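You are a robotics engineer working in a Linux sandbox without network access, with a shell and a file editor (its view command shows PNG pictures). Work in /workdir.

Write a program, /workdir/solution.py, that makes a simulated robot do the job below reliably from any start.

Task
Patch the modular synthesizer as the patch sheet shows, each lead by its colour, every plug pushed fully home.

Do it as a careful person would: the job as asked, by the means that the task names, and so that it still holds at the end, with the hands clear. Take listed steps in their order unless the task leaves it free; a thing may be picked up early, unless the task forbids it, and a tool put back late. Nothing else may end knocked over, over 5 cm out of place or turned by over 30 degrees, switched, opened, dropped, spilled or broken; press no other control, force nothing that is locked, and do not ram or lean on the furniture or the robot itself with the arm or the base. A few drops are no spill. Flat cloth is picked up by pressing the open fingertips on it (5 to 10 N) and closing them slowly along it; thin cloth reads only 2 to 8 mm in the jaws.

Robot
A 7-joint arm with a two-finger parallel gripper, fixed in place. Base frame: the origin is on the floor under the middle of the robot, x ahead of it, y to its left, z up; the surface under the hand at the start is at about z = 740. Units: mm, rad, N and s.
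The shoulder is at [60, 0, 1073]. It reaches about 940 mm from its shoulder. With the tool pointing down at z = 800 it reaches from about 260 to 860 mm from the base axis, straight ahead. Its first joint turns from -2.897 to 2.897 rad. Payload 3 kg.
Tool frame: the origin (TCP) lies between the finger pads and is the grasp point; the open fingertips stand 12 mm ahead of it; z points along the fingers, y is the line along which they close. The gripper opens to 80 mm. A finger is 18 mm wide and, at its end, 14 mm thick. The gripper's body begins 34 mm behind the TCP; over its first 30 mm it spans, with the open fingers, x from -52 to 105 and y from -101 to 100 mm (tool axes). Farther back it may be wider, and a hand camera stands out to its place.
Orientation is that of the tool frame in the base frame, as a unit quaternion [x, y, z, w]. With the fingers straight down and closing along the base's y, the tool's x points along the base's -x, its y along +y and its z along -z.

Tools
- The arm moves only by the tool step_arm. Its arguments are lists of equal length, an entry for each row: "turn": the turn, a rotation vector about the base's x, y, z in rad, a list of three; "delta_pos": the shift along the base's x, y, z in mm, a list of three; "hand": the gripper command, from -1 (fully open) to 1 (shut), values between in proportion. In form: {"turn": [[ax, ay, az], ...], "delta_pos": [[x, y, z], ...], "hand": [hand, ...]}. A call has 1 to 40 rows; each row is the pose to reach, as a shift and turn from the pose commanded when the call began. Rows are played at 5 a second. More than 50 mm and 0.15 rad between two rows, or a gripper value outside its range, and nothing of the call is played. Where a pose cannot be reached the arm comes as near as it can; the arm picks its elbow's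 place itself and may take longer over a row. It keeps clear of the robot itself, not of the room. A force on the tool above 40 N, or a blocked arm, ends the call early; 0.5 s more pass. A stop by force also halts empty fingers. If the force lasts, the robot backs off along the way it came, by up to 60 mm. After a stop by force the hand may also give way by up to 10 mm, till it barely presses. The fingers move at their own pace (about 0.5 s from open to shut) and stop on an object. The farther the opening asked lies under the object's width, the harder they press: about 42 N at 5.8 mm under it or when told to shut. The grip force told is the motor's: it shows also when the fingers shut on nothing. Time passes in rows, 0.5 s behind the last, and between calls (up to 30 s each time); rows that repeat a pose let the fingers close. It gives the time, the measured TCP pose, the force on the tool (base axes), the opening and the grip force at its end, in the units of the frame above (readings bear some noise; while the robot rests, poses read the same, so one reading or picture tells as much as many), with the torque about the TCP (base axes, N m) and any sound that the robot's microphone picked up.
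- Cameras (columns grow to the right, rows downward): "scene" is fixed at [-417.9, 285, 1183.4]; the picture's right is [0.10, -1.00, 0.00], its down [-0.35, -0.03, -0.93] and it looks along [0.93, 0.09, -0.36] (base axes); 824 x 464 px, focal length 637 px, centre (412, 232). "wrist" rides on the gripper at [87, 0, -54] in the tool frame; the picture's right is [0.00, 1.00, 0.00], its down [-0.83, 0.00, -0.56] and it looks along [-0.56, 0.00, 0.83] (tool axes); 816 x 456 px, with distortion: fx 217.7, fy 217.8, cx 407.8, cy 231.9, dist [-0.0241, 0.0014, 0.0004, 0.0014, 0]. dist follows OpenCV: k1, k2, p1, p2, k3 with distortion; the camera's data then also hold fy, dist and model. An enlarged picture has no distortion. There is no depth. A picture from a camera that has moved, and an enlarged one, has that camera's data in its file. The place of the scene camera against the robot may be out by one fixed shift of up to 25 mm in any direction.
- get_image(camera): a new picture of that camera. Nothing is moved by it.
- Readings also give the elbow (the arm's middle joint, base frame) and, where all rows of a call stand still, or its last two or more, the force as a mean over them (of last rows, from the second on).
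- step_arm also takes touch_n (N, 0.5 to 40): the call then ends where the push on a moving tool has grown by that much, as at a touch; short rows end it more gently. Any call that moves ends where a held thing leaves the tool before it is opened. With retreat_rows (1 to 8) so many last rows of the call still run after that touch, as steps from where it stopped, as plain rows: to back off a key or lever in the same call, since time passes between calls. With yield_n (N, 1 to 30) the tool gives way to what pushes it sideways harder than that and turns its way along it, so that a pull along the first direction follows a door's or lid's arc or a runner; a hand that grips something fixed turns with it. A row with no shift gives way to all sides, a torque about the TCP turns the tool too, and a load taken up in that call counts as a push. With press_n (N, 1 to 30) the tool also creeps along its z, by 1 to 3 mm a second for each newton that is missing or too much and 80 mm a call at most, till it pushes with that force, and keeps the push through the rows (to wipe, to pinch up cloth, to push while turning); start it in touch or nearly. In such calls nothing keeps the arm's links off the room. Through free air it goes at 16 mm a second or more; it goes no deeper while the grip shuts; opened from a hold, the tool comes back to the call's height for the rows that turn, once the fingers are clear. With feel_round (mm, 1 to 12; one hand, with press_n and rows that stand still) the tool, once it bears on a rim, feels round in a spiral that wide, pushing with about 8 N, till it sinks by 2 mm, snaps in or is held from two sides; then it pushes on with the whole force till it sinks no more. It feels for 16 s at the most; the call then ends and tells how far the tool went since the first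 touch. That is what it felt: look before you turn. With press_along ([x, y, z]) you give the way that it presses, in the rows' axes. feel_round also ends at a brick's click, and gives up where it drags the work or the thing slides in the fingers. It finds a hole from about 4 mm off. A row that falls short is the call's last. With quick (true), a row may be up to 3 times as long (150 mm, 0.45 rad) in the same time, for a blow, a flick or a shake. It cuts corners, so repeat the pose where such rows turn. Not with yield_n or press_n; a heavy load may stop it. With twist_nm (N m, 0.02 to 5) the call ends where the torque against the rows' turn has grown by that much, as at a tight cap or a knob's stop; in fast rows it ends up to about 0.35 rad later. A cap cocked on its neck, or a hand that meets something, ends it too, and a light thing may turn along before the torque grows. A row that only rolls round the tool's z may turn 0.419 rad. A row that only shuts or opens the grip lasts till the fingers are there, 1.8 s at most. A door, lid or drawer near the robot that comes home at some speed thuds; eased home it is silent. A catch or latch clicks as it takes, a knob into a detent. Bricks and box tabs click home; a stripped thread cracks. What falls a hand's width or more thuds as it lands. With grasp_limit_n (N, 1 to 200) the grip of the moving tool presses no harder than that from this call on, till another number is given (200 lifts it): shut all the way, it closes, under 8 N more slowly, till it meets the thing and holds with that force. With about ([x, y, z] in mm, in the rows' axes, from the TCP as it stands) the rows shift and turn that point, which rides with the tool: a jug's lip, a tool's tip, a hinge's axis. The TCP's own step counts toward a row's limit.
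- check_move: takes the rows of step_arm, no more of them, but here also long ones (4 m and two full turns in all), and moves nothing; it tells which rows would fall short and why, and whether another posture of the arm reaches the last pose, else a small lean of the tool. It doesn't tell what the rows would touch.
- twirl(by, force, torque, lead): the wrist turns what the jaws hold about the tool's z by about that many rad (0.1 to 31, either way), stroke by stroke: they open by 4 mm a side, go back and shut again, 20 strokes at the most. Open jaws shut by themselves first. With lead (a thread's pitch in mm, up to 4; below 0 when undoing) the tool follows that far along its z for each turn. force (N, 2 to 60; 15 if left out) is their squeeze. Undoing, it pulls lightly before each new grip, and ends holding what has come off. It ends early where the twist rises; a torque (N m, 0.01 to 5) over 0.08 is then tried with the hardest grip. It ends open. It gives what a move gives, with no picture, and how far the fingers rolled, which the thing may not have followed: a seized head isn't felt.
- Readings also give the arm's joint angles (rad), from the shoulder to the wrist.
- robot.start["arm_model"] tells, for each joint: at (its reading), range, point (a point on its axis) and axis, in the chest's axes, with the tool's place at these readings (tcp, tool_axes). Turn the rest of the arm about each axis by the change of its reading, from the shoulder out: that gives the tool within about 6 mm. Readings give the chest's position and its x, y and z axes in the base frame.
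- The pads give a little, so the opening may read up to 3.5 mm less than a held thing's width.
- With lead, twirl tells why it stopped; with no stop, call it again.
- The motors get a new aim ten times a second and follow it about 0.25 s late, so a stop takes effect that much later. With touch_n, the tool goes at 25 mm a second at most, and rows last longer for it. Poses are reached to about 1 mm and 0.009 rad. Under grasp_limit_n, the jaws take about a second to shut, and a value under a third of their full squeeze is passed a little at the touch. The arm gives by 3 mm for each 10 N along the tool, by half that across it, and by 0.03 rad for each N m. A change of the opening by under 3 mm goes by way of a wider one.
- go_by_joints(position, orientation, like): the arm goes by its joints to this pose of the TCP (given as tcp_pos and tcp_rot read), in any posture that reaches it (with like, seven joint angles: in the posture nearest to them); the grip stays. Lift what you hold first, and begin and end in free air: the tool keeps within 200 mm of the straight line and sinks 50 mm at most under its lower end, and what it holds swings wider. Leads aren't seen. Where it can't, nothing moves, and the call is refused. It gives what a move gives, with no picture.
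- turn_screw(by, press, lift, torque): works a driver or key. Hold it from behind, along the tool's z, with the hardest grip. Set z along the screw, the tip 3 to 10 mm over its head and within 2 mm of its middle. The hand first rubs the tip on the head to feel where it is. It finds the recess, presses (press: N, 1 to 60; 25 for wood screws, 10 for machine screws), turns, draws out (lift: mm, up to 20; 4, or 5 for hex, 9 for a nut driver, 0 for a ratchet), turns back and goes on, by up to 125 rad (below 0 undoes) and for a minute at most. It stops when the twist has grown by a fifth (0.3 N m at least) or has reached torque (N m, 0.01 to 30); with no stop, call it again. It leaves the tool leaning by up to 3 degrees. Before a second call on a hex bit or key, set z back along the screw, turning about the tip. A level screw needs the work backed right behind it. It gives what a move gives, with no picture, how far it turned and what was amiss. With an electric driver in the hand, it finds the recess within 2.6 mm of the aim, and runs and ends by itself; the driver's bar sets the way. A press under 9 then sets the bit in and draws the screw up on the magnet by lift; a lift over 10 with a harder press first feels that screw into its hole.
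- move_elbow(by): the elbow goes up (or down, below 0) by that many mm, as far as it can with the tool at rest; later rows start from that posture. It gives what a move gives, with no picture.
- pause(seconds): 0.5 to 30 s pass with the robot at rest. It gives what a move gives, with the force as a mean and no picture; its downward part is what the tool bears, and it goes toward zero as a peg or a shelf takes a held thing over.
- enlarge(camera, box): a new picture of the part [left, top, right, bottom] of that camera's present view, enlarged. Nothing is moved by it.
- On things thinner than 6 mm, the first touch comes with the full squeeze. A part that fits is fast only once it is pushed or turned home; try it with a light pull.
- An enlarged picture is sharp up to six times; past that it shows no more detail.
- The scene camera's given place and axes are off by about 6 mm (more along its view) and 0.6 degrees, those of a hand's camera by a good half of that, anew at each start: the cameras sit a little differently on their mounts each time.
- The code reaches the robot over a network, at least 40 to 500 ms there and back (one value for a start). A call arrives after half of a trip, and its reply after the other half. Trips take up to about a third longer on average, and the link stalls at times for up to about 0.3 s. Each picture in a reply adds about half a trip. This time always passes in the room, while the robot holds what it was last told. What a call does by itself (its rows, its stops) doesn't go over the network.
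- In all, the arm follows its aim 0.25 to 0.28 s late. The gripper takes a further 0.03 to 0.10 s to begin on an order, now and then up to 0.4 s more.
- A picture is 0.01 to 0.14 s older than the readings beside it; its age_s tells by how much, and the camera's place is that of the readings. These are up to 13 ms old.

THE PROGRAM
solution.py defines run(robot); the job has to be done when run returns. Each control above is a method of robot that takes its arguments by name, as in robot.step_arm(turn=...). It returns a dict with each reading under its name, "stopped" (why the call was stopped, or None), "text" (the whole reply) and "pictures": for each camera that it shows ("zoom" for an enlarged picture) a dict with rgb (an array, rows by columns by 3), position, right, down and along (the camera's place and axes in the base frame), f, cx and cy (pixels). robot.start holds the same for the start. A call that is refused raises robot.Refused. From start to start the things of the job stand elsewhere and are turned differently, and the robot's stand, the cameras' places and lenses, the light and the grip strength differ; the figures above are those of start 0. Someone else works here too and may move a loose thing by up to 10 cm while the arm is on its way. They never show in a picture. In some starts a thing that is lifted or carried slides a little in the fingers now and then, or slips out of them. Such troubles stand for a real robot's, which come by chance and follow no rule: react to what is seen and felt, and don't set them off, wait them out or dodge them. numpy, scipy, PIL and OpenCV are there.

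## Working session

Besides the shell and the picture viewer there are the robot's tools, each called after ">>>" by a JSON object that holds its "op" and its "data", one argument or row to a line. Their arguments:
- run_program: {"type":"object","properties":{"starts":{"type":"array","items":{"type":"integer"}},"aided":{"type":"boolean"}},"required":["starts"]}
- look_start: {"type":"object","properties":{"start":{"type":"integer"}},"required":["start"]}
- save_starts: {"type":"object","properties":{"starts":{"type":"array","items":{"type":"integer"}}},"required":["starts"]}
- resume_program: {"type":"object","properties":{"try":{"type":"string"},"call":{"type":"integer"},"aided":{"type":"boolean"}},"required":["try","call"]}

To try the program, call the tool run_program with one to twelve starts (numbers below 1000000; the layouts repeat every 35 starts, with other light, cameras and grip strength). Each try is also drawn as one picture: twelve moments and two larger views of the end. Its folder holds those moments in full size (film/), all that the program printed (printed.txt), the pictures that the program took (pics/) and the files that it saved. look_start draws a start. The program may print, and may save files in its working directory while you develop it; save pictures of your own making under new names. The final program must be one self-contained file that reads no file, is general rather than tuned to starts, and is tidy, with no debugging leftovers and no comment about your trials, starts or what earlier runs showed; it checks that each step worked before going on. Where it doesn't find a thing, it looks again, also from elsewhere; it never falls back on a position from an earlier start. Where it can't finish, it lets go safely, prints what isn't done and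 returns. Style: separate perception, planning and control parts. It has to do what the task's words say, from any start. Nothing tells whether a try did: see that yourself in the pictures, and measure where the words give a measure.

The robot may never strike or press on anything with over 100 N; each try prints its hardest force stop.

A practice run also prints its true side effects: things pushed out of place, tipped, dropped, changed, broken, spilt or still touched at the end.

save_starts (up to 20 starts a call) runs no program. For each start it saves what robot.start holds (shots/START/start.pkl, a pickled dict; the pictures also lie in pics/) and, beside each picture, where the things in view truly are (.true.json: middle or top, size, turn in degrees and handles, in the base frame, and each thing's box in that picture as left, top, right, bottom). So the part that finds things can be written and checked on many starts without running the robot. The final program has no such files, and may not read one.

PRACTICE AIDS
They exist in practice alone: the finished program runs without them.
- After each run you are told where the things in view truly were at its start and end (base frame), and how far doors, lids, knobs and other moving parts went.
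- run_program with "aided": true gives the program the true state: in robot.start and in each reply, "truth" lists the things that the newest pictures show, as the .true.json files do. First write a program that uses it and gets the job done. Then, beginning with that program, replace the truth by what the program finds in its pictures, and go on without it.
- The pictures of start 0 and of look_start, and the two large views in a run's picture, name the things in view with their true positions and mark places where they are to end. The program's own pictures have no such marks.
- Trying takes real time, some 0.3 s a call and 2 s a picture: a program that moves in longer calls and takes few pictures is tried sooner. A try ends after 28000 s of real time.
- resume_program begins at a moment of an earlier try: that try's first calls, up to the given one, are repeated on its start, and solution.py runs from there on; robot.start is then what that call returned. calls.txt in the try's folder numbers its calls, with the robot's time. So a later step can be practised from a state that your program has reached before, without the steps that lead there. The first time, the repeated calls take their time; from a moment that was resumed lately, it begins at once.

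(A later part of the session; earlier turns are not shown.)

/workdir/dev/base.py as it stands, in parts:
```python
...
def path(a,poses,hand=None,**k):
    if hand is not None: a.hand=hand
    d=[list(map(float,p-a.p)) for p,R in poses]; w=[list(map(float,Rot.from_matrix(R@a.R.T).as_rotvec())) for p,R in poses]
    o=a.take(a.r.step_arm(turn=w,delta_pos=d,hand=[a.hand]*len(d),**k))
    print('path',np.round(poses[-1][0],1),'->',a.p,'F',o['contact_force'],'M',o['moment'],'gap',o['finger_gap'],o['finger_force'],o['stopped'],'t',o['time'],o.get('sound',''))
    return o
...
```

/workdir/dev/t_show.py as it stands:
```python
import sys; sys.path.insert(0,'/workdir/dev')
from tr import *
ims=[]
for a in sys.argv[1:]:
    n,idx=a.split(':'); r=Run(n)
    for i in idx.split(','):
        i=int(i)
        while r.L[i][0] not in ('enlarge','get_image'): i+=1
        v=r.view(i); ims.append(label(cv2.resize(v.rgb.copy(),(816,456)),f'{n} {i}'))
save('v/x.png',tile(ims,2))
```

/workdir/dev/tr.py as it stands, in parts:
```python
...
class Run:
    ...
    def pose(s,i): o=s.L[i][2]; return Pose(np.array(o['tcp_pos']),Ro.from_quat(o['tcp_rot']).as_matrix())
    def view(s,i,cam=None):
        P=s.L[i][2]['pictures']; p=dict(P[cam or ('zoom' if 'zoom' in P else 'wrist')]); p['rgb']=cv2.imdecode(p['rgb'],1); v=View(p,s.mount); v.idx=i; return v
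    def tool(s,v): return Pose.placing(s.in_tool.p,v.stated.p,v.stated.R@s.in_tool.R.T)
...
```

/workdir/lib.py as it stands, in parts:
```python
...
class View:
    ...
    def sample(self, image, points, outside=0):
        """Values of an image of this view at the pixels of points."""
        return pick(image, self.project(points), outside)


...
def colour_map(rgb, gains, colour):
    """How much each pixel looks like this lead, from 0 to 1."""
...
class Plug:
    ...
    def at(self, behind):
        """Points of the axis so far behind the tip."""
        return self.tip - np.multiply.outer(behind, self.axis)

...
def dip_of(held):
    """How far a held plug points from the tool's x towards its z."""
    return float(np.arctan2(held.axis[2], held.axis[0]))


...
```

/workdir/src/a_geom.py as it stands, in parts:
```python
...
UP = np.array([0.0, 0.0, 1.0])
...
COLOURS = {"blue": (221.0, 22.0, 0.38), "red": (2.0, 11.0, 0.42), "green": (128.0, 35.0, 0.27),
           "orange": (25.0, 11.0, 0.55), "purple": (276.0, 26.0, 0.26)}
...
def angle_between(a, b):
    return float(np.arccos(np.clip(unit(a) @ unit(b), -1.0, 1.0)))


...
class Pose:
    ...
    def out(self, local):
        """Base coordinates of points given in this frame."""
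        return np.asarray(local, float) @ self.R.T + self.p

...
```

View /workdir/v/x.png

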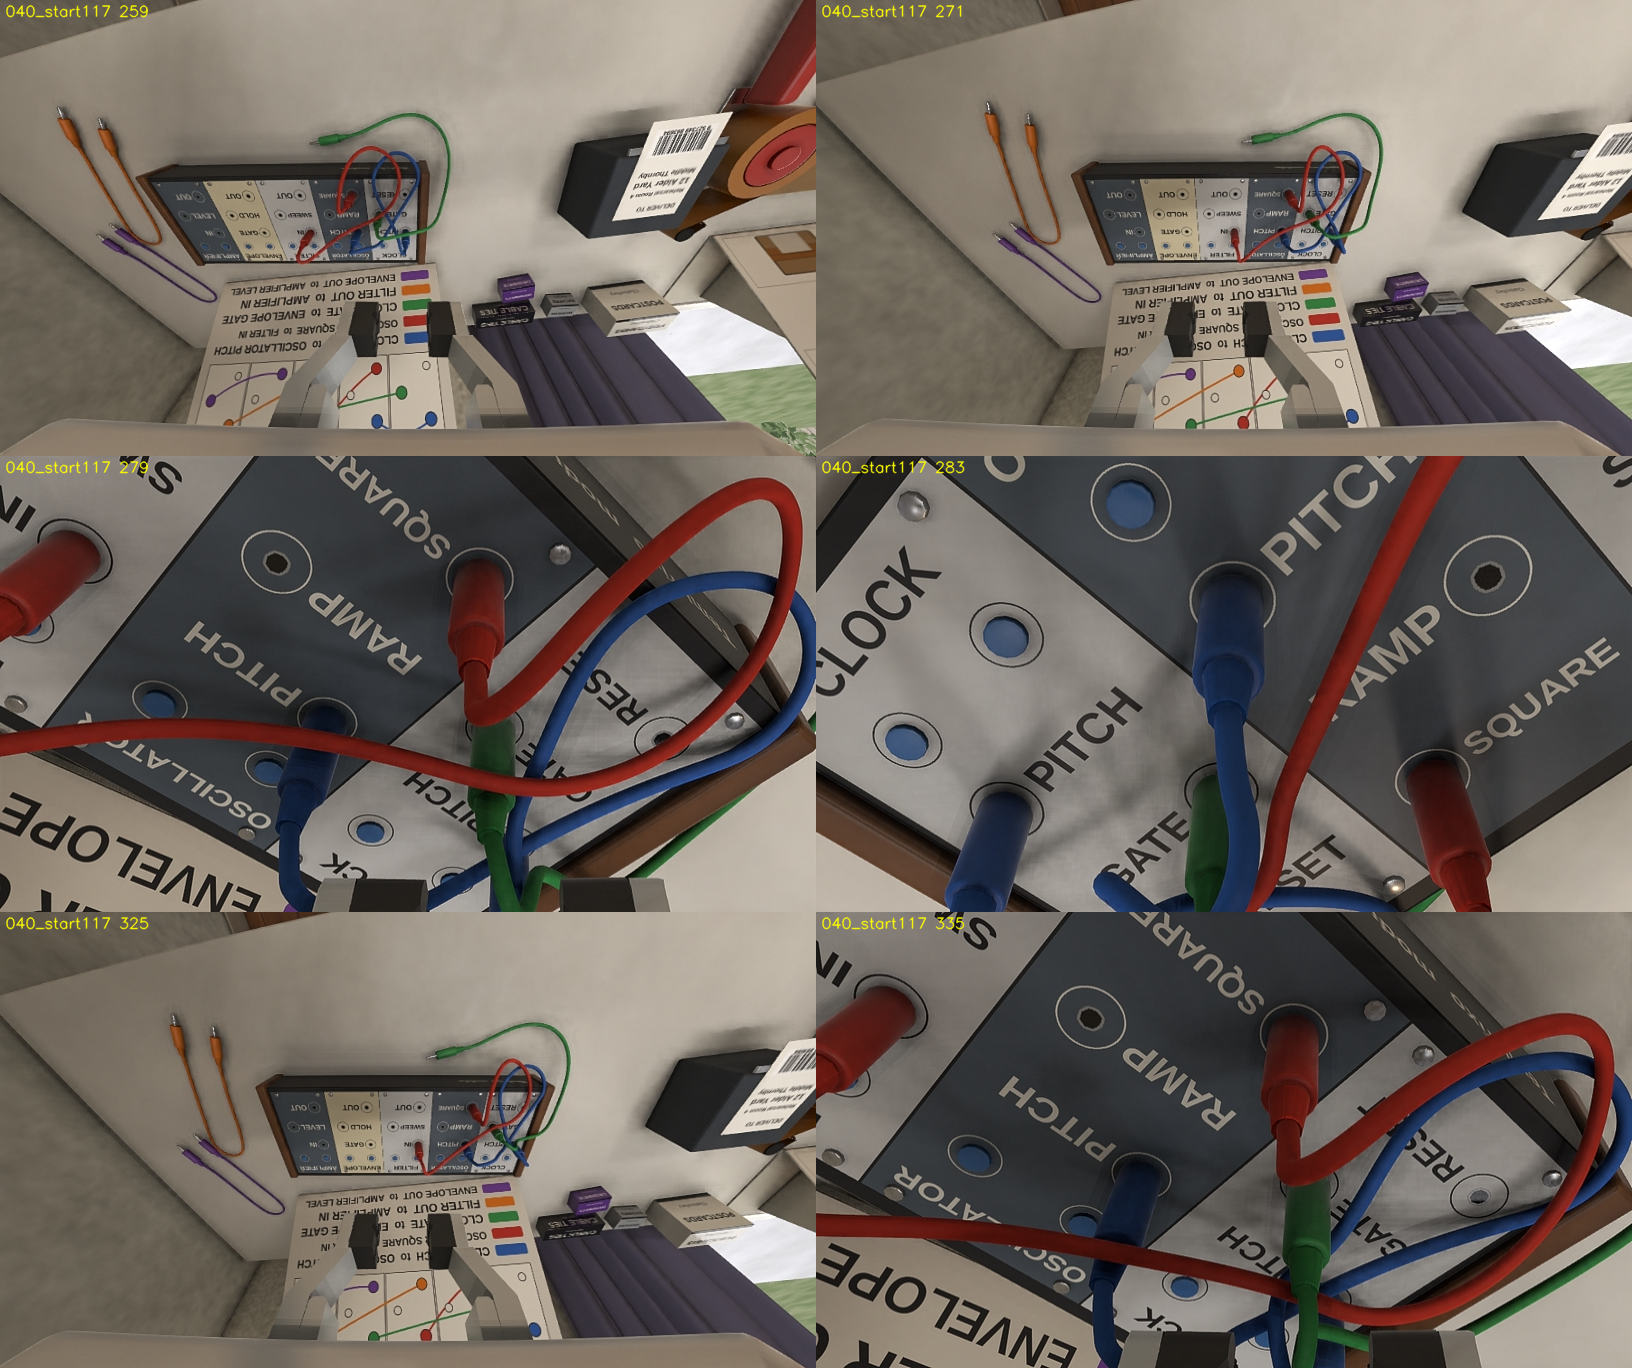

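```bash
cd /workdir; python3 dev/calls.py 039_start113 283-352 | grep -v -E "enlarge|get_image" | cut -c1-170; python3 dev/t_show.py 039_start113:282,288,300,313,325,349
```

```text
283 t658 r8 d(0,0,-16) h1.00 touch=13.8 -> (35.0,13.2,16.2) y-0 z(11,-0) F(-0,0,5) g10.2/25 stopped in row 5:  |g(10.7,-0.6,7.0)t101 z803
284 t660 r1 d(0,0,0) h1.00 lim=6.0 -> (35.4,13.0,16.0) y-0 z(11,-0) F(-1,1,5) g10.5/6  |g(11.0,0.0,6.9)t102 z803
285 t661 r1 d(0,0,0) h1.00 lim=200.0 -> (35.7,13.0,15.8) y-0 z(11,0) F(-0,1,3) g10.1/25  |g(10.7,0.1,6.6)t101 z803
286 t663 r8 d(0,0,-15) h1.00 touch=24.6 -> (35.2,13.2,15.6) y-0 z(11,-0) F(-1,0,4) g10.1/25 stopped in row 6:  |g(11.3,0.3,6.4)t101 z803
287 t665 r7 d(0,0,26) h1.00  -> (35.4,12.6,39.3) y-0 z(11,-0) F(0,-0,0) g10.1/24  |g(10.9,-0.3,7.1)t101 z826
290 t666 r2 d(11,0,-7) h1.00  -> (45.9,13.0,32.8) y-0 z(12,-0) F(1,-0,-0) g10.1/25  |g(11.1,-0.2,6.8)t102 z820
291 t668 r6 d(0,0,-9) h1.00 touch=2.5 -> (45.2,13.3,23.7) y0 z(12,-0) F(0,0,-1) g10.1/25  |g(10.3,-0.0,6.6)t102 z811
292 t673 r17 d(-11,11,1) h1.00 touch=6.0 -> (35.4,23.9,24.4) y0 z(12,-0) F(0,-0,-1) g10.1/25  |g(11.4,-0.3,6.5)t102 z812
293 t674 r5 d(-0,-11,6) h1.00  -> (35.0,12.8,31.1) y-0 z(12,-0) F(-1,0,0) g10.1/25  |g(10.5,0.5,7.1)t102 z818
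294 t676 r6 d(0,0,-17) h1.00 touch=12.0 -> (34.9,13.9,15.6) y-0 z(12,-0) F(-1,1,4) g10.1/25  |g(10.8,0.3,6.5)t102 z803
295 t678 r8 d(0,0,-15) h1.00 touch=16.0 -> (35.1,14.5,15.3) y-0 z(11,0) F(0,-0,4) g10.1/26 stopped in row 6:  |g(10.6,-0.6,7.1)t101 z802
296 t679 r1 d(0,0,0) h1.00 lim=6.0 -> (35.1,14.0,15.3) y-0 z(11,-0) F(-0,0,4) g10.4/6  |g(10.6,0.3,6.2)t102 z803
297 t680 r1 d(0,0,0) h1.00 lim=200.0 -> (35.3,13.4,15.5) y-0 z(12,0) F(-0,0,4) g9.9/25  |g(10.4,-0.3,6.3)t102 z803
298 t682 r8 d(0,0,-15) h1.00 touch=23.8 -> (34.8,14.5,14.6) y-0 z(11,0) F(-1,-0,4) g9.9/25 stopped in row 7:  |g(10.3,0.1,6.3)t101 z802
299 t684 r7 d(0,0,27) h1.00  -> (35.2,12.4,41.1) y-0 z(12,-0) F(0,-0,0) g9.9/25  |g(10.4,0.1,7.0)t102 z828
302 t686 r2 d(14,-2,-10) h1.00  -> (49.9,10.5,30.3) y-0 z(13,-0) F(-0,0,-0) g9.9/25  |g(11.2,0.2,6.5)t103 z818
303 t688 r6 d(0,0,-9) h1.00 touch=2.5 -> (50.0,10.6,21.6) y-0 z(13,-0) F(-0,-0,0) g9.9/25  |g(11.0,0.3,6.8)t103 z809
304 t694 r17 d(-15,15,0) h1.00 touch=6.0 -> (35.1,25.8,21.9) y-0 z(13,-0) F(1,-0,0) g9.9/25  |g(11.1,-0.6,6.1)t103 z810
305 t695 r5 d(-0,-15,7) h1.00  -> (34.0,10.7,27.8) y-0 z(13,-0) F(1,-1,1) g9.9/25  |g(10.7,0.5,6.9)t103 z815
306 t697 r6 d(0,1,-17) h1.00 touch=12.0 -> (34.2,12.8,14.4) y-0 z(12,-0) F(-0,1,5) g9.9/26  |g(10.8,-0.2,6.5)t102 z802
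307 t698 r8 d(0,0,-15) h1.00 touch=15.1 -> (34.2,13.1,15.6) y-0 z(12,-0) F(-0,0,2) g9.9/25 stopped in row 4:  |g(10.7,0.1,6.7)t102 z803
308 t699 r1 d(0,0,0) h1.00 lim=6.0 -> (34.8,12.7,15.5) y-0 z(12,0) F(-1,-0,2) g10.6/7  |g(10.8,0.4,6.6)t103 z803
309 t700 r1 d(0,0,0) h1.00 lim=200.0 -> (34.1,11.7,15.6) y-0 z(12,-0) F(-0,-0,3) g9.8/25  |g(10.7,0.1,6.7)t103 z803
310 t702 r9 d(0,0,-17) h1.00 touch=25.0 -> (34.0,12.9,14.5) y-0 z(12,-0) F(-1,0,4) g9.8/25 stopped in row 7:  |g(11.0,-0.1,6.5)t102 z802
311 t704 r7 d(0,0,26) h1.00  -> (34.6,11.7,38.6) y-0 z(13,-0) F(-0,-1,-1) g9.8/25  |g(10.2,0.1,6.6)t103 z826
312 t706 move_elbow by=150.0 -> (34.9,11.3,39.0) y-0 z(13,-0) F(-0,-0,-0) g9.8/25 out of reach, approached as far as |g(10.7,0.4,6.1)t103 z827
313 t713 r12 d(2,-12,111) h1.00 touch=3.5 -> (37.0,-1.1,150.9) y45 z(9,9) F(-1,0,-0) g9.8/25  |g(10.9,0.4,7.1)t103 z938
315 t715 r6 d(-0,-0,-110) h1.00  -> (36.3,-1.6,39.7) y45 z(9,9) F(-0,1,1) g9.8/25  |g(10.8,0.4,6.9)t103 z827
318 t717 r5 d(2,-0,-11) h1.00  -> (38.6,-1.2,28.7) y45 z(11,11) F(-0,-0,0) g9.8/25  |g(10.8,0.1,6.4)t105 z817
319 t719 r6 d(-0,1,-17) h1.00 touch=12.0 -> (37.5,0.3,14.9) y45 z(11,11) F(-1,1,1) g9.8/25 stopped in row 6:  |g(10.6,-0.1,6.5)t105 z803
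320 t721 r9 d(0,0,-18) h1.00 touch=19.4 -> (37.5,0.3,14.7) y45 z(11,11) F(1,1,0) g9.8/25 stopped in row 6:  |g(10.6,0.0,6.3)t105 z803
321 t722 r1 d(0,0,0) h1.00 lim=6.0 -> (37.5,0.4,14.9) y45 z(11,11) F(1,0,-0) g10.6/7  |g(10.5,0.0,6.5)t105 z803
322 t723 r1 d(0,0,0) h1.00 lim=200.0 -> (37.5,0.5,14.6) y45 z(11,11) F(0,-0,2) g10.2/25  |g(10.5,0.1,6.2)t105 z803
323 t725 r9 d(0,0,-17) h1.00 touch=25.7 -> (37.5,0.3,14.6) y45 z(11,11) F(1,1,1) g10.2/25 stopped in row 7:  |g(10.7,0.0,6.2)t105 z803
324 t727 r6 d(0,0,24) h1.00  -> (37.1,0.5,38.1) y45 z(11,11) F(1,0,0) g10.2/25  |g(10.6,0.4,6.7)t105 z826
327 t729 r2 d(8,7,-7) h1.00  -> (45.7,7.6,31.0) y45 z(10,10) F(-1,0,0) g10.2/25  |g(10.7,-0.3,6.4)t104 z819
328 t731 r6 d(0,0,-9) h1.00 touch=2.5 -> (45.8,7.2,21.8) y45 z(10,10) F(-1,1,0) g10.2/25  |g(10.9,0.4,6.3)t104 z810
329 t735 r17 d(-16,-0,1) h1.00 touch=6.0 -> (30.7,7.6,22.9) y45 z(10,10) F(1,0,0) g10.2/25  |g(10.7,-0.0,6.3)t104 z811
330 t737 r5 d(8,-8,6) h1.00  -> (38.6,0.0,29.1) y45 z(10,10) F(-1,0,-0) g10.2/25  |g(11.0,0.0,6.6)t104 z817
331 t738 r6 d(0,0,-17) h1.00 touch=12.0 -> (38.4,-0.2,14.5) y45 z(10,10) F(-1,-1,7) g10.2/24  |g(11.2,0.0,7.1)t104 z802
332 t740 r9 d(0,0,-16) h1.00 touch=13.4 -> (38.2,-0.2,14.5) y45 z(10,10) F(1,-1,0) g10.2/25 stopped in row 5:  |g(10.3,0.1,6.8)t104 z802
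333 t741 r1 d(0,0,0) h1.00 lim=6.0 -> (38.2,-0.1,14.7) y45 z(10,10) F(-0,0,-0) g10.5/6  |g(11.3,0.2,7.3)t104 z802
334 t742 r1 d(0,0,0) h1.00 lim=200.0 -> (38.6,-0.9,14.6) y45 z(10,10) F(-1,1,0) g9.9/25  |g(10.8,0.3,6.0)t104 z803
335 t744 r9 d(0,0,-16) h1.00 touch=27.9 -> (38.1,-0.5,14.9) y45 z(10,10) F(1,0,1) g9.9/25 stopped in row 7:  |g(10.8,0.0,6.3)t104 z803
336 t745 r6 d(0,0,24) h1.00  -> (38.2,-0.1,14.6) y45 z(10,10) F(-0,1,1) g9.9/25 stopped in row 1:  |g(10.3,0.2,6.9)t104 z802
337 t754 r16 d(-4,20,135) h1.00 touch=3.5 -> (34.5,20.7,150.5) y-30 z(12,-7) F(-0,-0,-0) g9.9/25  |g(10.6,0.3,6.9)t104 z938
339 t756 r6 d(1,-0,-109) h1.00  -> (35.8,19.6,40.7) y-30 z(11,-7) F(0,0,-0) g9.9/25  |g(10.9,0.6,6.9)t103 z828
342 t758 r4 d(1,-1,-9) h1.00  -> (36.6,18.3,30.7) y-30 z(11,-7) F(0,-1,-0) g9.9/25  |g(10.5,0.2,6.8)t103 z818
343 t760 r6 d(0,1,-17) h1.00 touch=12.0 -> (37.2,20.1,14.8) y-30 z(11,-7) F(1,-0,1) g9.9/25  |g(10.6,-0.1,7.0)t103 z802
344 t761 r8 d(0,0,-15) h1.00 touch=19.3 -> (37.1,20.4,14.4) y-30 z(11,-6) F(-1,-1,2) g9.9/25 stopped in row 5:  |g(10.8,0.0,6.6)t103 z802
345 t762 r1 d(0,0,0) h1.00 lim=6.0 -> (36.3,19.9,14.5) y-30 z(11,-6) F(-0,0,0) g10.6/6  |g(11.0,0.2,6.7)t103 z802
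346 t763 r1 d(0,0,0) h1.00 lim=200.0 -> (36.4,20.0,14.6) y-30 z(11,-6) F(0,-1,0) g10.4/25  |g(11.0,0.3,6.8)t103 z802
347 t765 r8 d(0,0,-15) h1.00 touch=27.8 -> (36.3,20.1,14.8) y-30 z(11,-6) F(0,0,1) g10.4/25 stopped in row 7:  |g(11.1,0.3,7.0)t102 z802
348 t768 r7 d(0,0,26) h1.00  -> (36.1,19.8,40.5) y-30 z(11,-6) F(-0,-0,-0) g10.4/25  |g(11.1,0.0,6.7)t103 z828
351 t786 r15 d(-251,-66,74) h1.00 touch=3.5 -> (-214.9,-46.4,114.1) y-0 z(0,-0) F(-0,0,0) g10.4/24  |g(10.4,0.0,6.8)t90 z899
```

View /workdir/v/x.png

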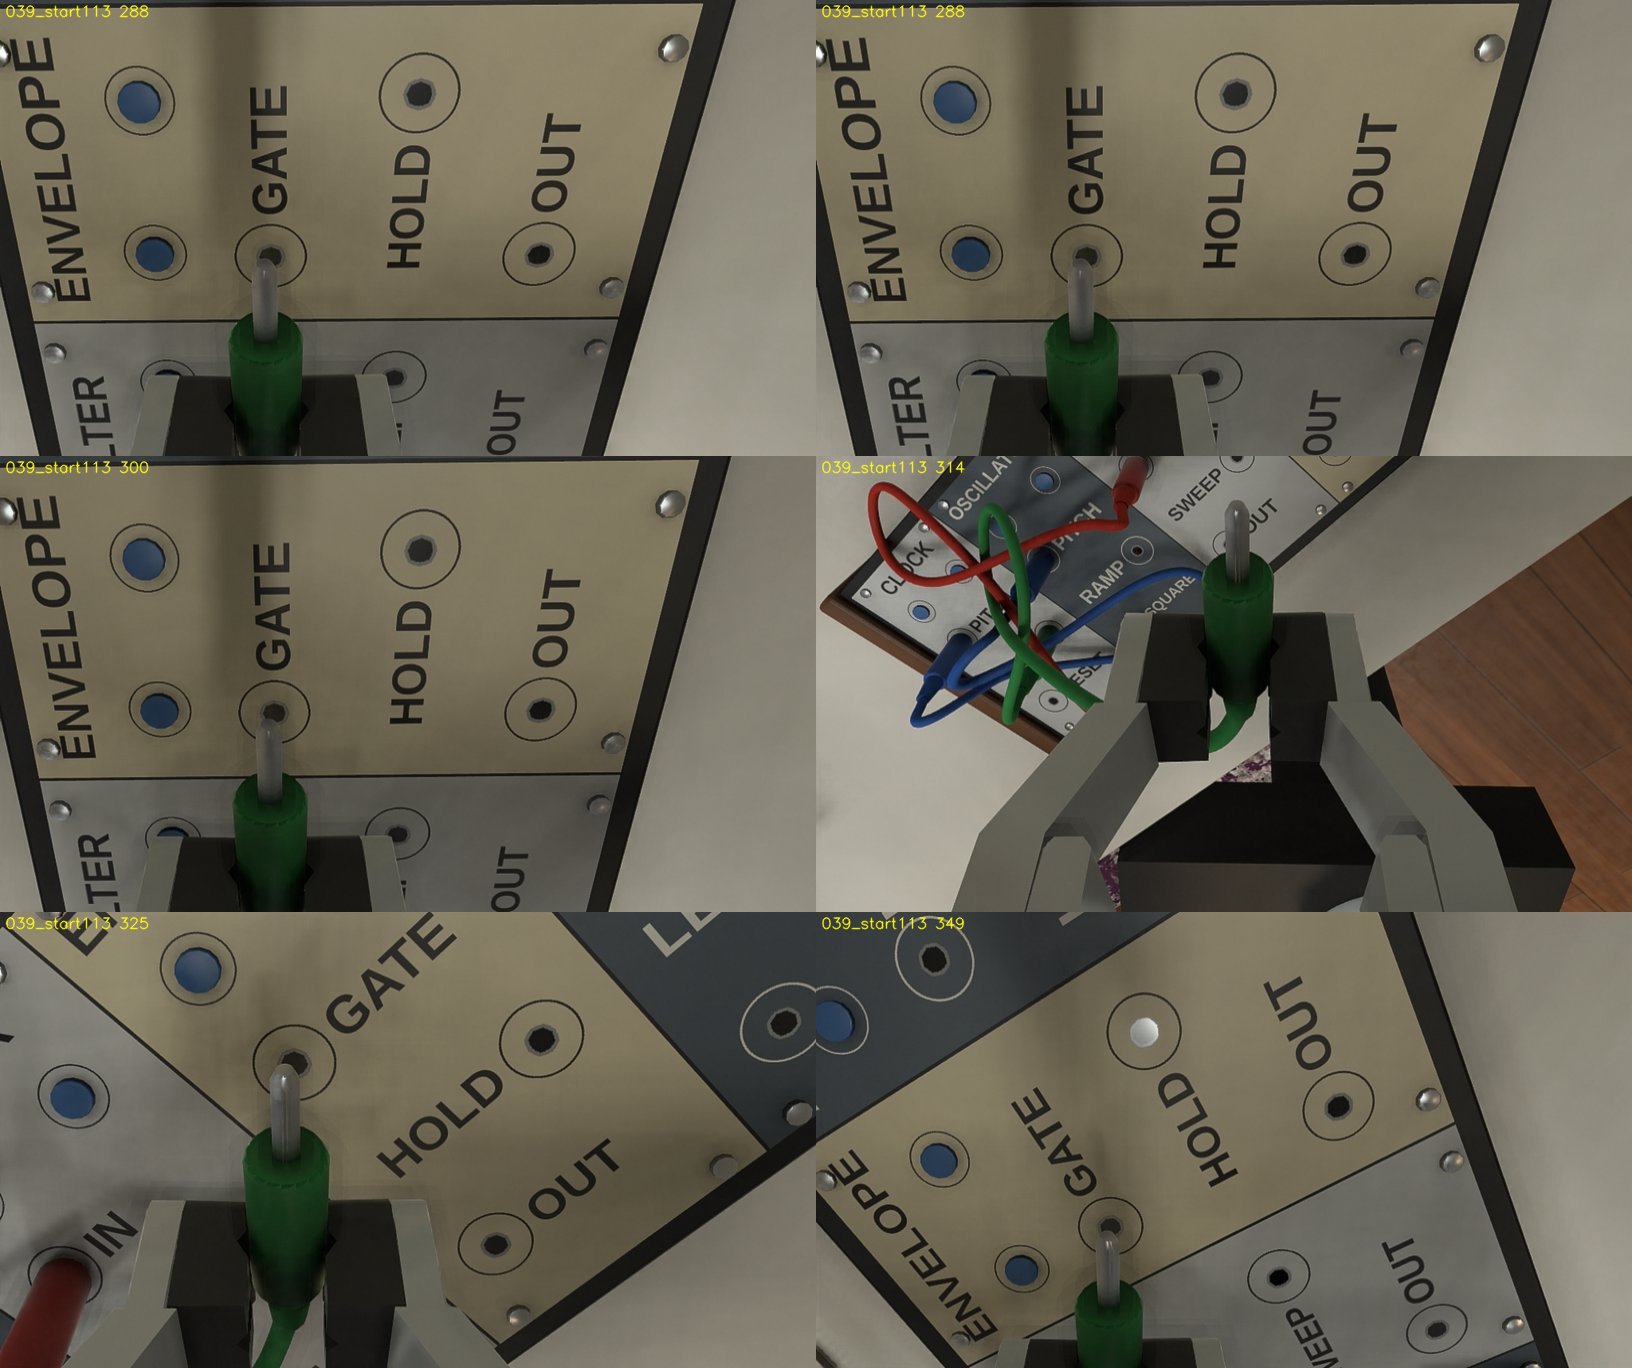

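```bash
cd /workdir; python3 dev/calls.py 040_start118 28-48 | grep -v -E "enlarge|get_image" | cut -c1-190; python3 dev/calls.py 040_start125 378-408 | grep -v -E "enlarge|get_image" | cut -c1-170; python3 dev/t_roll.py 040_start117 040_start118 040_start122 040_start124 040_start125 040_start126 | grep -E "FAIL|=="; python3 dev/t_show.py 040_start118:25,35,36,46
```

```text
28 t46 r13 d(0,2,-2) h0.07  -> (-284.2,-37.3,-9.9) y-69 z(-0,-0) F(-0,0,0) g37.6/0  
30 t48 r2 d(-0,-0,-12) h0.07  -> (-284.6,-37.9,-21.9) y-69 z(-0,-0) F(0,-0,-1) g37.6/0  |b(9.0,4.9,25.7)t90 z745
31 t52 r14 d(0,0,-21) h0.07 touch=2.5 -> (-284.5,-36.9,-40.1) y-69 z(-0,-0) F(1,0,1) g37.6/0 stopped in row 13: the force on th |b(10.0,5.3,7.5)t90 z745
32 t54 r1 d(0,0,0) h1.00 lim=6.0 -> (-284.5,-36.9,-39.8) y-69 z(-0,-0) F(-1,-0,1) g10.3/12  |b(10.7,0.3,6.8)t91 z746
33 t56 r3 d(0,0,12) h1.00 lim=200.0 -> (-284.9,-37.4,-28.5) y-69 z(-0,-0) F(1,0,-0) g9.6/33  |b(10.4,-0.3,7.1)t91 z757
34 t68 r18 d(71,37,141) h1.00 touch=3.5 -> (-213.7,-0.2,112.5) y0 z(-0,-0) F(0,-0,0) g9.5/32  |b(10.2,0.2,7.1)t91 z898
37 t71 r4 d(-4,0,-60) h1.00  -> (-218.0,0.8,52.6) y0 z(-26,-0) F(0,-0,1) g9.5/32  |b(11.0,-0.4,7.0)t64 z834
38 t72 r1 d(0,0,0) h1.00 lim=6.0 -> (-218.3,0.6,52.3) y0 z(-26,-0) F(0,-1,0) g10.4/9  |b(10.5,0.2,6.9)t64 z834
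39 t76 r26 d(35,-0,-14) h1.00 touch=12.0 -> (-202.1,2.1,23.5) y-0 z(-19,0) F(0,1,-1) g3.6/9 stopped in row 16: the held thing  
40 t77 r1 d(-10,0,25) h1.00 lim=200.0 -> (-211.3,0.7,48.3) y-0 z(-19,0) F(-0,-0,0) g3.1/34  
41 t78 move_elbow by=150.0 -> (-212.1,1.3,48.3) y-0 z(-19,0) F(-0,-0,0) g3.1/34 out of reach, approached as far as 
42 t94 r20 d(93,-106,-34) h1.00 touch=3.5 -> (-118.7,-103.9,15.6) y-90 z(0,-0) F(1,-0,-0) g3.1/34  
43 t97 r10 d(0,0,-50) h1.00 touch=3.0 -> (-118.7,-104.7,-34.7) y-90 z(0,-0) F(0,-1,0) g3.1/34  
44 t98 r1 d(0,0,0) h0.50  -> (-118.8,-104.8,-34.7) y-90 z(0,-0) F(-0,0,0) g19.8/0  
45 t100 r4 d(0,0,60) h0.50  -> (-118.9,-105.1,25.0) y-90 z(0,-0) F(0,1,-0) g19.8/0  
46 t101 r1 d(0,0,0) h0.50  -> (-118.9,-104.9,24.7) y-90 z(0,-0) F(0,-0,-1) g19.8/0  
47 t103 r8 d(30,36,175) h0.50  -> (-89.7,-68.7,200.5) y-90 z(0,-0) F(-0,-0,0) g19.8/0  

378 t949 r1 d(0,0,0) h1.00 lim=6.0 -> (325.8,7.0,-39.8) y10 z(0,0) F(0,-0,1) g10.4/18  |o(12.4,0.6,6.2)t90 z746
379 t950 r3 d(0,0,12) h1.00 lim=200.0 -> (326.5,6.4,-27.3) y10 z(0,0) F(1,-0,-0) g10.0/36  |o(12.4,0.7,6.7)t90 z758
380 t965 r33 d(-112,-52,141) h1.00 touch=3.5 -> (215.2,-45.4,113.6) y-180 z(-0,0) F(1,-1,0) g10.0/36  |o(12.0,-0.4,6.5)t90 z899
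383 t968 r3 d(10,0,-65) h1.00  -> (224.8,-45.2,48.7) y180 z(12,0) F(-0,-0,1) g10.0/36  |o(12.8,0.2,7.1)t78 z831
384 t969 r1 d(0,0,0) h1.00 lim=6.0 -> (224.4,-45.2,48.7) y180 z(12,0) F(1,1,-0) g10.5/8  |o(12.4,0.2,7.2)t78 z831
385 t975 r26 d(-40,0,-15) h1.00 touch=12.0 -> (184.6,-45.7,33.2) y-180 z(0,-0) F(2,-1,-0) g10.6/7  |o(4.8,0.3,13.1)t1 z812
386 t976 r2 d(8,-0,0) h1.00 lim=200.0 -> (192.3,-46.6,32.9) y-180 z(0,-0) F(-1,0,-0) g10.0/38  |o(4.0,-0.1,12.8)t1 z812
387 t991 r12 d(-209,1,117) h1.00 touch=3.5 -> (-17.4,-45.1,150.5) y180 z(5,-0) F(-1,0,-0) g10.0/38  |o(4.1,0.3,13.1)t5 z929
389 t993 r5 d(2,0,-97) h1.00  -> (-14.6,-44.9,53.9) y180 z(1,-0) F(0,-0,-0) g10.0/38  |o(4.5,0.0,13.7)t0 z832
392 t996 r6 d(1,-0,-12) h1.00  -> (-13.5,-44.8,41.3) y180 z(-16,-0) F(0,-0,1) g10.0/38  |o(4.5,-0.1,14.0)t17 z821
393 t998 r6 d(0,0,-17) h1.00 touch=12.0 -> (-13.2,-44.3,35.2) y-180 z(-16,-0) F(0,1,1) g10.1/38 stopped in row 6:  |o(5.1,-0.5,13.1)t20 z816
394 t1000 r4 d(2,-0,6) h1.00  -> (-11.3,-44.5,41.5) y-180 z(-16,-0) F(0,-1,0) g10.1/38  |o(5.5,-0.3,13.5)t20 z822
395 t1002 r6 d(0,0,-17) h1.00 touch=12.0 -> (-10.9,-44.4,34.6) y-180 z(-16,-0) F(0,1,-1) g10.1/39 stopped in row 6:  |o(5.7,-0.4,13.7)t23 z815
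396 t1004 r4 d(-1,1,6) h1.00  -> (-12.3,-44.4,41.1) y-180 z(-16,-0) F(-0,0,-0) g10.1/38  |o(5.9,-0.4,13.2)t23 z822
397 t1006 r6 d(-0,1,-17) h1.00 touch=12.0 -> (-12.5,-43.0,33.6) y180 z(-17,-0) F(1,0,1) g10.1/38 stopped in row 6:  |o(5.8,-0.4,12.7)t26 z815
398 t1007 r4 d(-2,-2,8) h1.00  -> (-13.8,-44.7,41.0) y180 z(-16,-0) F(-0,0,-1) g10.1/38  |o(5.9,-0.2,13.1)t26 z822
399 t1009 r6 d(0,0,-17) h1.00 touch=12.0 -> (-13.5,-44.9,32.7) y180 z(-17,-0) F(0,0,0) g10.1/38 stopped in row 6:  |o(6.1,0.0,12.9)t29 z814
400 t1011 r4 d(3,1,8) h1.00  -> (-10.6,-44.0,41.1) y180 z(-17,-0) F(-0,-0,-1) g10.1/37  |o(7.1,-0.1,12.6)t29 z823
401 t1013 r6 d(0,0,-17) h1.00 touch=12.0 -> (-10.3,-44.0,31.0) y180 z(-16,-0) F(0,0,-0) g10.1/38 stopped in row 6:  |o(7.5,-0.1,12.5)t36 z813
402 t1016 r11 d(0,0,-21) h1.00 touch=20.0 -> (-8.8,-43.4,14.5) y180 z(-17,0) F(1,-1,10) g10.0/38  |o(11.8,0.5,8.1)t69 z802
403 t1024 r15 d(-4,3,140) h1.00 touch=3.5 -> (-15.0,-41.3,150.2) y-120 z(-8,-14) F(-0,0,0) g10.0/38  |o(12.1,-0.3,7.9)t69 z938
405 t1027 r6 d(5,9,-103) h1.00  -> (-10.0,-33.0,47.8) y-120 z(-6,-9) F(1,-0,0) g10.0/38  |o(11.7,0.2,8.0)t63 z834
408 t1044 r14 d(224,17,66) h1.00 touch=3.5 -> (215.0,-16.0,112.9) y180 z(0,0) F(-0,-0,0) g10.0/38  |o(12.3,-0.1,7.8)t52 z897

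== 040_start117
== 040_start118
39 b wall (-179,0) bel (11.3,10.8) s0.71 tilt78 true (10.5,7.0) tilt 64 short by -0.3 | after (18.9,67.7) 87 STOP FAIL
== 040_start122
== 040_start124
== 040_start125
== 040_start126
```

View /workdir/v/x.png

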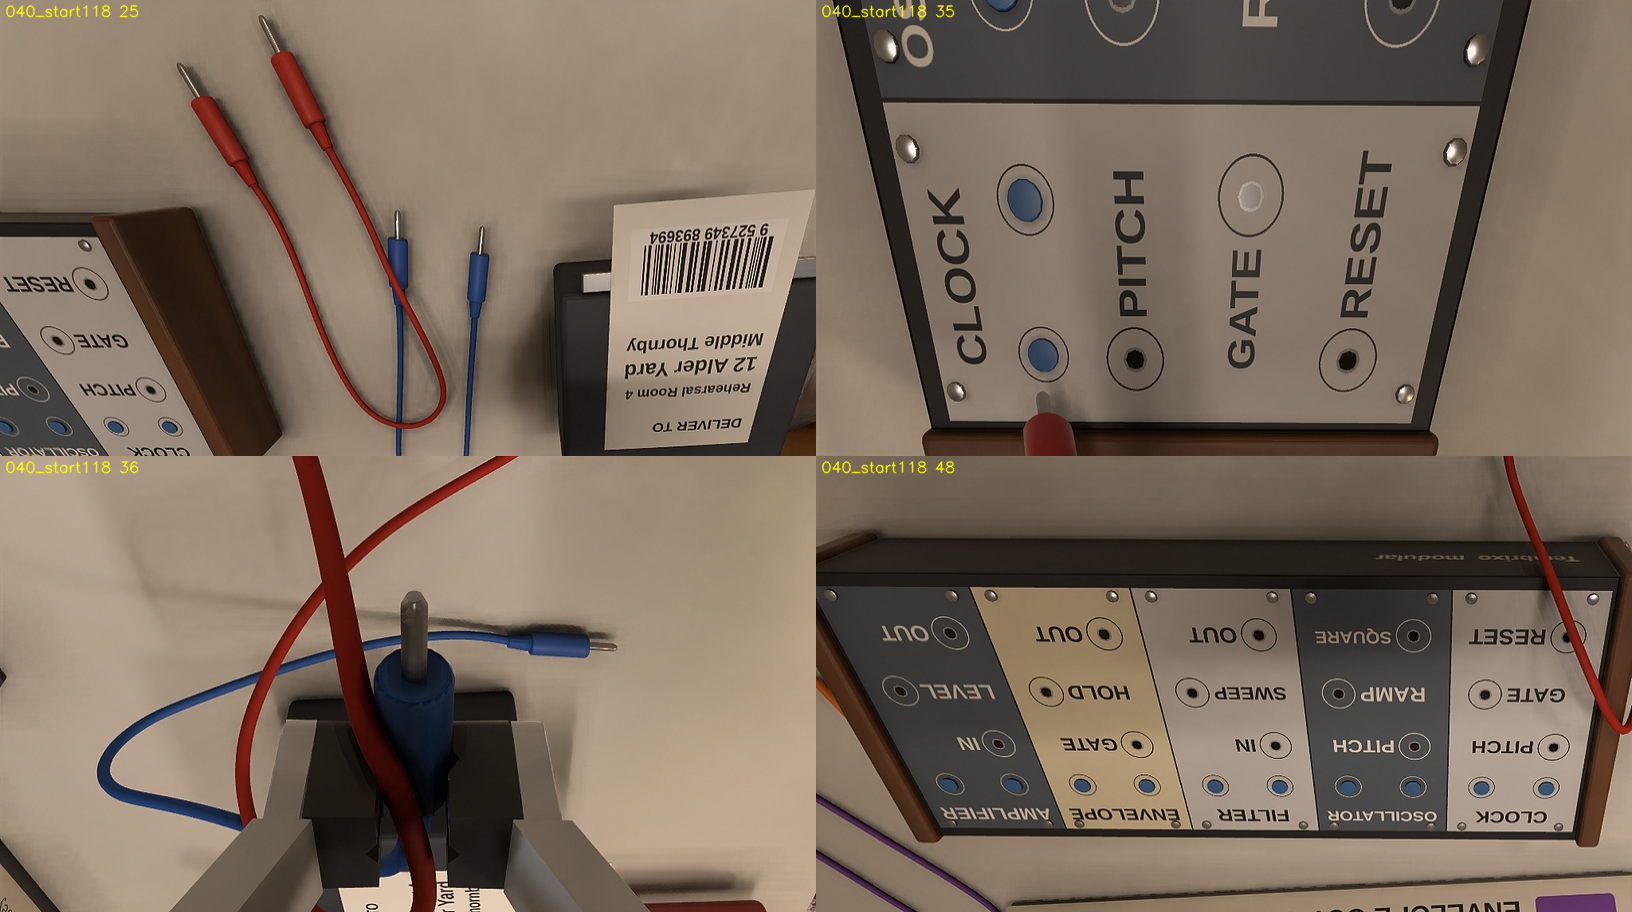

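```bash
cd /workdir; grep -n "def spot_held" -A70 src/d_plug.py | sed -n 28,75p | cut -c1-170; python3 - <<'P'
import sys; sys.path.insert(0,'dev')
from tr import *
r=Run('040_start125')
for t in r.T:
    if t['name']=='measure_held' and 386<t['n0']<410: print(t['n0'],t['res'], np.degrees(dip_of(t['res'])) if t['res'] else None)
P
python3 dev/t_show.py 040_start125:388,391
```

```text
260-    middles = tips - PLUG_MIDDLE * ways
261-    scores = plug_likeness(view, shade, tool.out(middles), ways @ tool.R.T)
262-    for behind, radius, width in CREASES:
263-        span = round(width / 0.1)
264-        valley = (np.roll(light, span) + np.roll(light, -span)) / 2 - light
265-        points = tips - behind * ways + radius * near
266-        visible = np.sum((points - eye) * ways, axis=1) > -5
267-        scores += visible * 0.35 * (np.tanh(np.interp(sight_of(points), sights, valley) / 0.1) - 0.3)
268-    scores -= 0.1 * np.min([box_distance(tips - behind * ways, [-9, -9, -10], [9, 9, FINGER_END]) for behind in (15, 27, 39)], axis=0).clip(0)
269-    surprise = 0.03 * np.linalg.norm(middles - guess.middle, axis=1) + 0.8 * np.linalg.norm(ways - guess.axis, axis=1)
270-    best = np.argmax(scores - np.where(from_behind, 0.4, 1.0) * surprise)
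271-    return Plug(tips[best], ways[best])
272-
273-
274-def fit_held(view, shade, tool, rough):
275-    """Refines the pose of the plug between the jaws. One that lies across the fingers shows too little to be moved far."""
276-    shifting, tilting = (0.4, 4.0) if rough.axis[2] < 0.7 else (0.02, 0.6)
277-
278-    def between_jaws(trial):
279-        held = trial.within(tool)
280-        return np.r_[30 * held.axis[1], shifting * (held.middle - rough.middle), tilting * (held.axis - rough.axis)]
281-
282-    return fit_plug([view], [shade], rough.out_of(tool), between_jaws, (1.2, 0.9, 0.7, 0.5, 0.4)).within(tool)
283-
284-
285-def measure_held(view, shade, tool, guesses):
286-    """The plug between the jaws, in the tool frame, or None if the picture shows none there.
287-
288-    The guesses are tried in their order till one leads to a clear fit.
289-    """
290-    options = []
291-    for rank, guess in enumerate(guesses):
292-        spotted = spot_held(view, shade, tool, guess)
293-        options += [(fit_held(view, shade, tool, rough), rank) for rough in (spotted, guess) if rough]
294-        if spotted and spotted.axis[2] < 0.7 and not rank:
295-            options.append((Plug(spotted.tip, spotted.axis, 0.47), rank))
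296-        best, _ = max(options, key=lambda option: option[0].support - 0.05 * option[1])
297-        if best.support > 0.7:
298-            break
299-    return best if best.support > 0.4 else None
389 Plug(tip=array([ 2.75777107, -0.19627762, 39.32432701]), axis=array([ 1.68181347e-02, -8.37880695e-05,  9.99858562e-01]), support=0.9479166666666666) 89.03634643001743
392 Plug(tip=array([-7.33236947e+00,  8.08202727e-03,  3.61488099e+01]), axis=array([-0.28349694,  0.00445214,  0.9589628 ]), support=0.7916666666666666) 106.46919252925949
405 Plug(tip=array([ 7.41340795, -0.55772248, 35.00406756]), axis=array([-0.18656854, -0.01485255,  0.98232967]), support=0.7708333333333334) 100.75379584517486
408 Plug(tip=array([ 2.82519109e+01, -2.21802767e-03,  2.68065536e+01]), axis=array([0.7204695 , 0.00478823, 0.69347009]), support=0.926829268292683) 43.90606064714277
```

View /workdir/v/x.png

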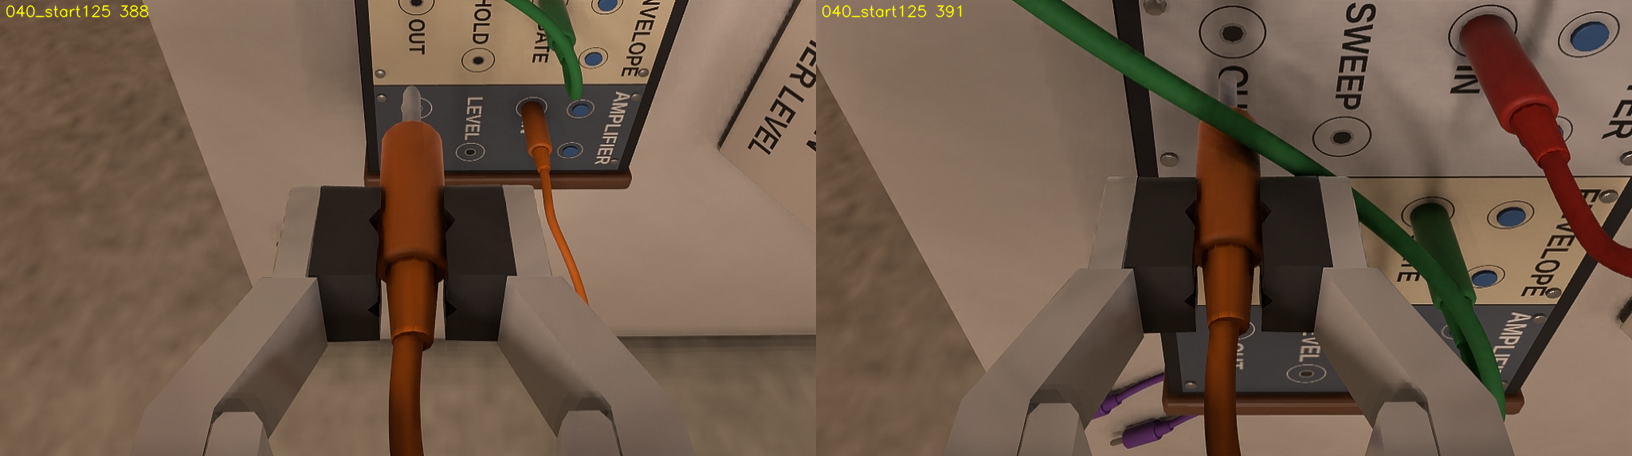

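```bash
cd /workdir; cat > dev/t_cross.py <<'P'
from tr import *
import glob,os
rows=[]
for d in sorted(glob.glob('/workdir/runs/039_*')+glob.glob('/workdir/runs/04*')):
    name=os.path.basename(d); r=Run(name)
    ups=[t for t in r.T if t['name']=='line_up']
    for u in ups:
        m=[t for t in r.T if t['name']=='measure_held' and u['n0']<=t['n0']<=u['n1']]
        if not m: continue
        m=m[-1]; old=m['held']; new=m['res']; i=m['n0']-1
        v=r.view(i); tool=r.tool(v); col=m['lead']
        pts=tool.out(old.at(np.arange(4.0,41.0,2.0)))
        own=v.sample(colour_map(v.rgb,r.gains,col),pts); oth=np.max([v.sample(colour_map(v.rgb,r.gains,c),pts) for c in COLOURS if c!=col],0)
        n=int(np.sum(oth-own>0.5))
        j=max(k for k in range(i) if 'tcp_pos' in r.L[k][2])
        tt=min([t for t in r.L[j][2]['truth'] if t['name']==col+' patch plug'],key=lambda t:np.linalg.norm(t['centre']-r.pose(j).p))
        def tilt(h): return np.degrees(angle_between(tool.R@h.axis,-UP))
        if new is None: print(name,i,col,n,'none'); continue
        acc=new.support>0.8*old.support; ch=np.degrees(angle_between(old.axis,new.axis)); dt=np.linalg.norm(old.tip-new.tip)
        rows.append((n,ch,dt))
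        if n or ch>4 or dt>2: print(name[-3:],i,col,'cross',n,f'sup {old.support:.2f}->{new.support:.2f}','acc' if acc else 'rej',f'change {ch:.0f}deg {dt:.1f}mm | true tilt {tt["tilt"]} old {tilt(old):.0f} new {tilt(new):.0f}')
print(len(rows))
P
python3 dev/t_cross.py
```

```text
105 182 red cross 0 sup 0.90->0.91 acc change 2deg 3.1mm | true tilt 3 old 0 new 2
105 256 green cross 3 sup 0.93->0.86 acc change 0deg 0.3mm | true tilt 0 old 0 new 0
105 273 green cross 2 sup 0.86->0.89 acc change 1deg 1.3mm | true tilt 2 old 0 new 1
105 393 orange cross 0 sup 0.91->0.81 acc change 3deg 2.4mm | true tilt 1 old 1 new 3
105 489 purple cross 8 sup 0.93->0.76 acc change 2deg 1.2mm | true tilt 2 old 1 new 1
109 523 orange cross 0 sup 0.42->0.59 acc change 14deg 9.0mm | true tilt 95 old 0 new 14
109 536 orange cross 0 sup 0.59->0.47 rej change 1deg 2.7mm | true tilt 100 old 0 new 1
109 552 orange cross 0 sup 0.59->0.44 rej change 2deg 2.3mm | true tilt 100 old 0 new 2
109 714 red cross 4 sup 0.84->0.75 acc change 1deg 0.3mm | true tilt 1 old 0 new 1
110 178 green cross 6 sup 0.85->0.65 rej change 2deg 2.1mm | true tilt 4 old 0 new 2
110 381 purple cross 0 sup 0.69->0.69 acc change 2deg 2.1mm | true tilt 0 old 0 new 2
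111 396 orange cross 1 sup 0.98->0.91 acc change 0deg 0.7mm | true tilt 1 old 0 new 0
113 205 green cross 7 sup 0.90->0.68 rej change 2deg 1.6mm | true tilt 1 old 0 new 1
113 241 green cross 4 sup 0.47->0.44 acc change 5deg 2.0mm | true tilt 2 old 0 new 5
113 350 green cross 0 sup 0.49->0.78 acc change 100deg 34.0mm | true tilt 103 old 0 new 100
113 522 purple cross 1 sup 0.91->0.91 acc change 1deg 1.0mm | true tilt 1 old 0 new 1
115 129 blue cross 0 sup 0.53->0.58 acc change 9deg 2.7mm | true tilt 85 old 0 new 9
115 138 blue cross 0 sup 0.58->0.50 acc change 4deg 2.9mm | true tilt 93 old 1 new 5
115 150 blue cross 0 sup 0.50->0.52 acc change 3deg 2.3mm | true tilt 97 old 0 new 2
115 349 green cross 3 sup 0.72->0.53 rej change 0deg 0.5mm | true tilt 1 old 0 new 0
115 523 purple cross 0 sup 0.92->0.73 rej change 2deg 4.5mm | true tilt 1 old 0 new 2
115 564 purple cross 5 sup 0.91->0.71 rej change 0deg 0.4mm | true tilt 1 old 0 new 1
117 94 blue cross 0 sup 0.88->0.80 acc change 4deg 3.0mm | true tilt 3 old 1 new 3
118 261 green cross 6 sup 0.91->0.60 rej change 1deg 1.0mm | true tilt 0 old 1 new 0
118 308 green cross 2 sup 0.89->0.68 rej change 1deg 0.6mm | true tilt 1 old 0 new 1
118 413 orange cross 4 sup 0.94->0.66 rej change 2deg 1.9mm | true tilt 0 old 0 new 2
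122 211 green cross 3 sup 0.98->0.86 acc change 0deg 0.7mm | true tilt 1 old 0 new 0
124 313 orange cross 0 sup 0.94->0.81 acc change 3deg 3.4mm | true tilt 2 old 0 new 3
124 342 orange cross 7 sup 0.92->0.68 rej change 0deg 1.4mm | true tilt 0 old 0 new 0
124 408 purple cross 4 sup 0.95->0.77 acc change 0deg 0.4mm | true tilt 0 old 0 new 0
125 259 green cross 1 sup 0.89->0.83 acc change 5deg 3.6mm | true tilt 4 old 0 new 5
125 391 orange cross 4 sup 0.95->0.79 acc change 17deg 10.6mm | true tilt 0 old 0 new 18
125 407 orange cross 0 sup 0.77->0.93 acc change 57deg 22.4mm | true tilt 63 old 0 new 57
125 448 purple cross 0 sup 0.67->0.70 acc change 5deg 1.4mm | true tilt 4 old 0 new 5
125 545 blue cross 0 sup 0.57->0.58 acc change 12deg 9.5mm | true tilt 9 old 0 new 12
125 576 blue cross 0 sup 0.56->0.54 acc change 1deg 4.7mm | true tilt 8 old 0 new 1
125 589 blue cross 0 sup 0.54->0.57 acc change 7deg 3.3mm | true tilt 14 old 0 new 7
126 457 purple cross 9 sup 0.96->0.66 rej change 1deg 0.3mm | true tilt 0 old 1 new 1
126 488 blue cross 2 sup 0.45->0.76 acc change 12deg 8.2mm | true tilt 9 old 1 new 12
126 497 blue cross 3 sup 0.76->0.60 rej change 2deg 0.7mm | true tilt 3 old 0 new 2
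183
```

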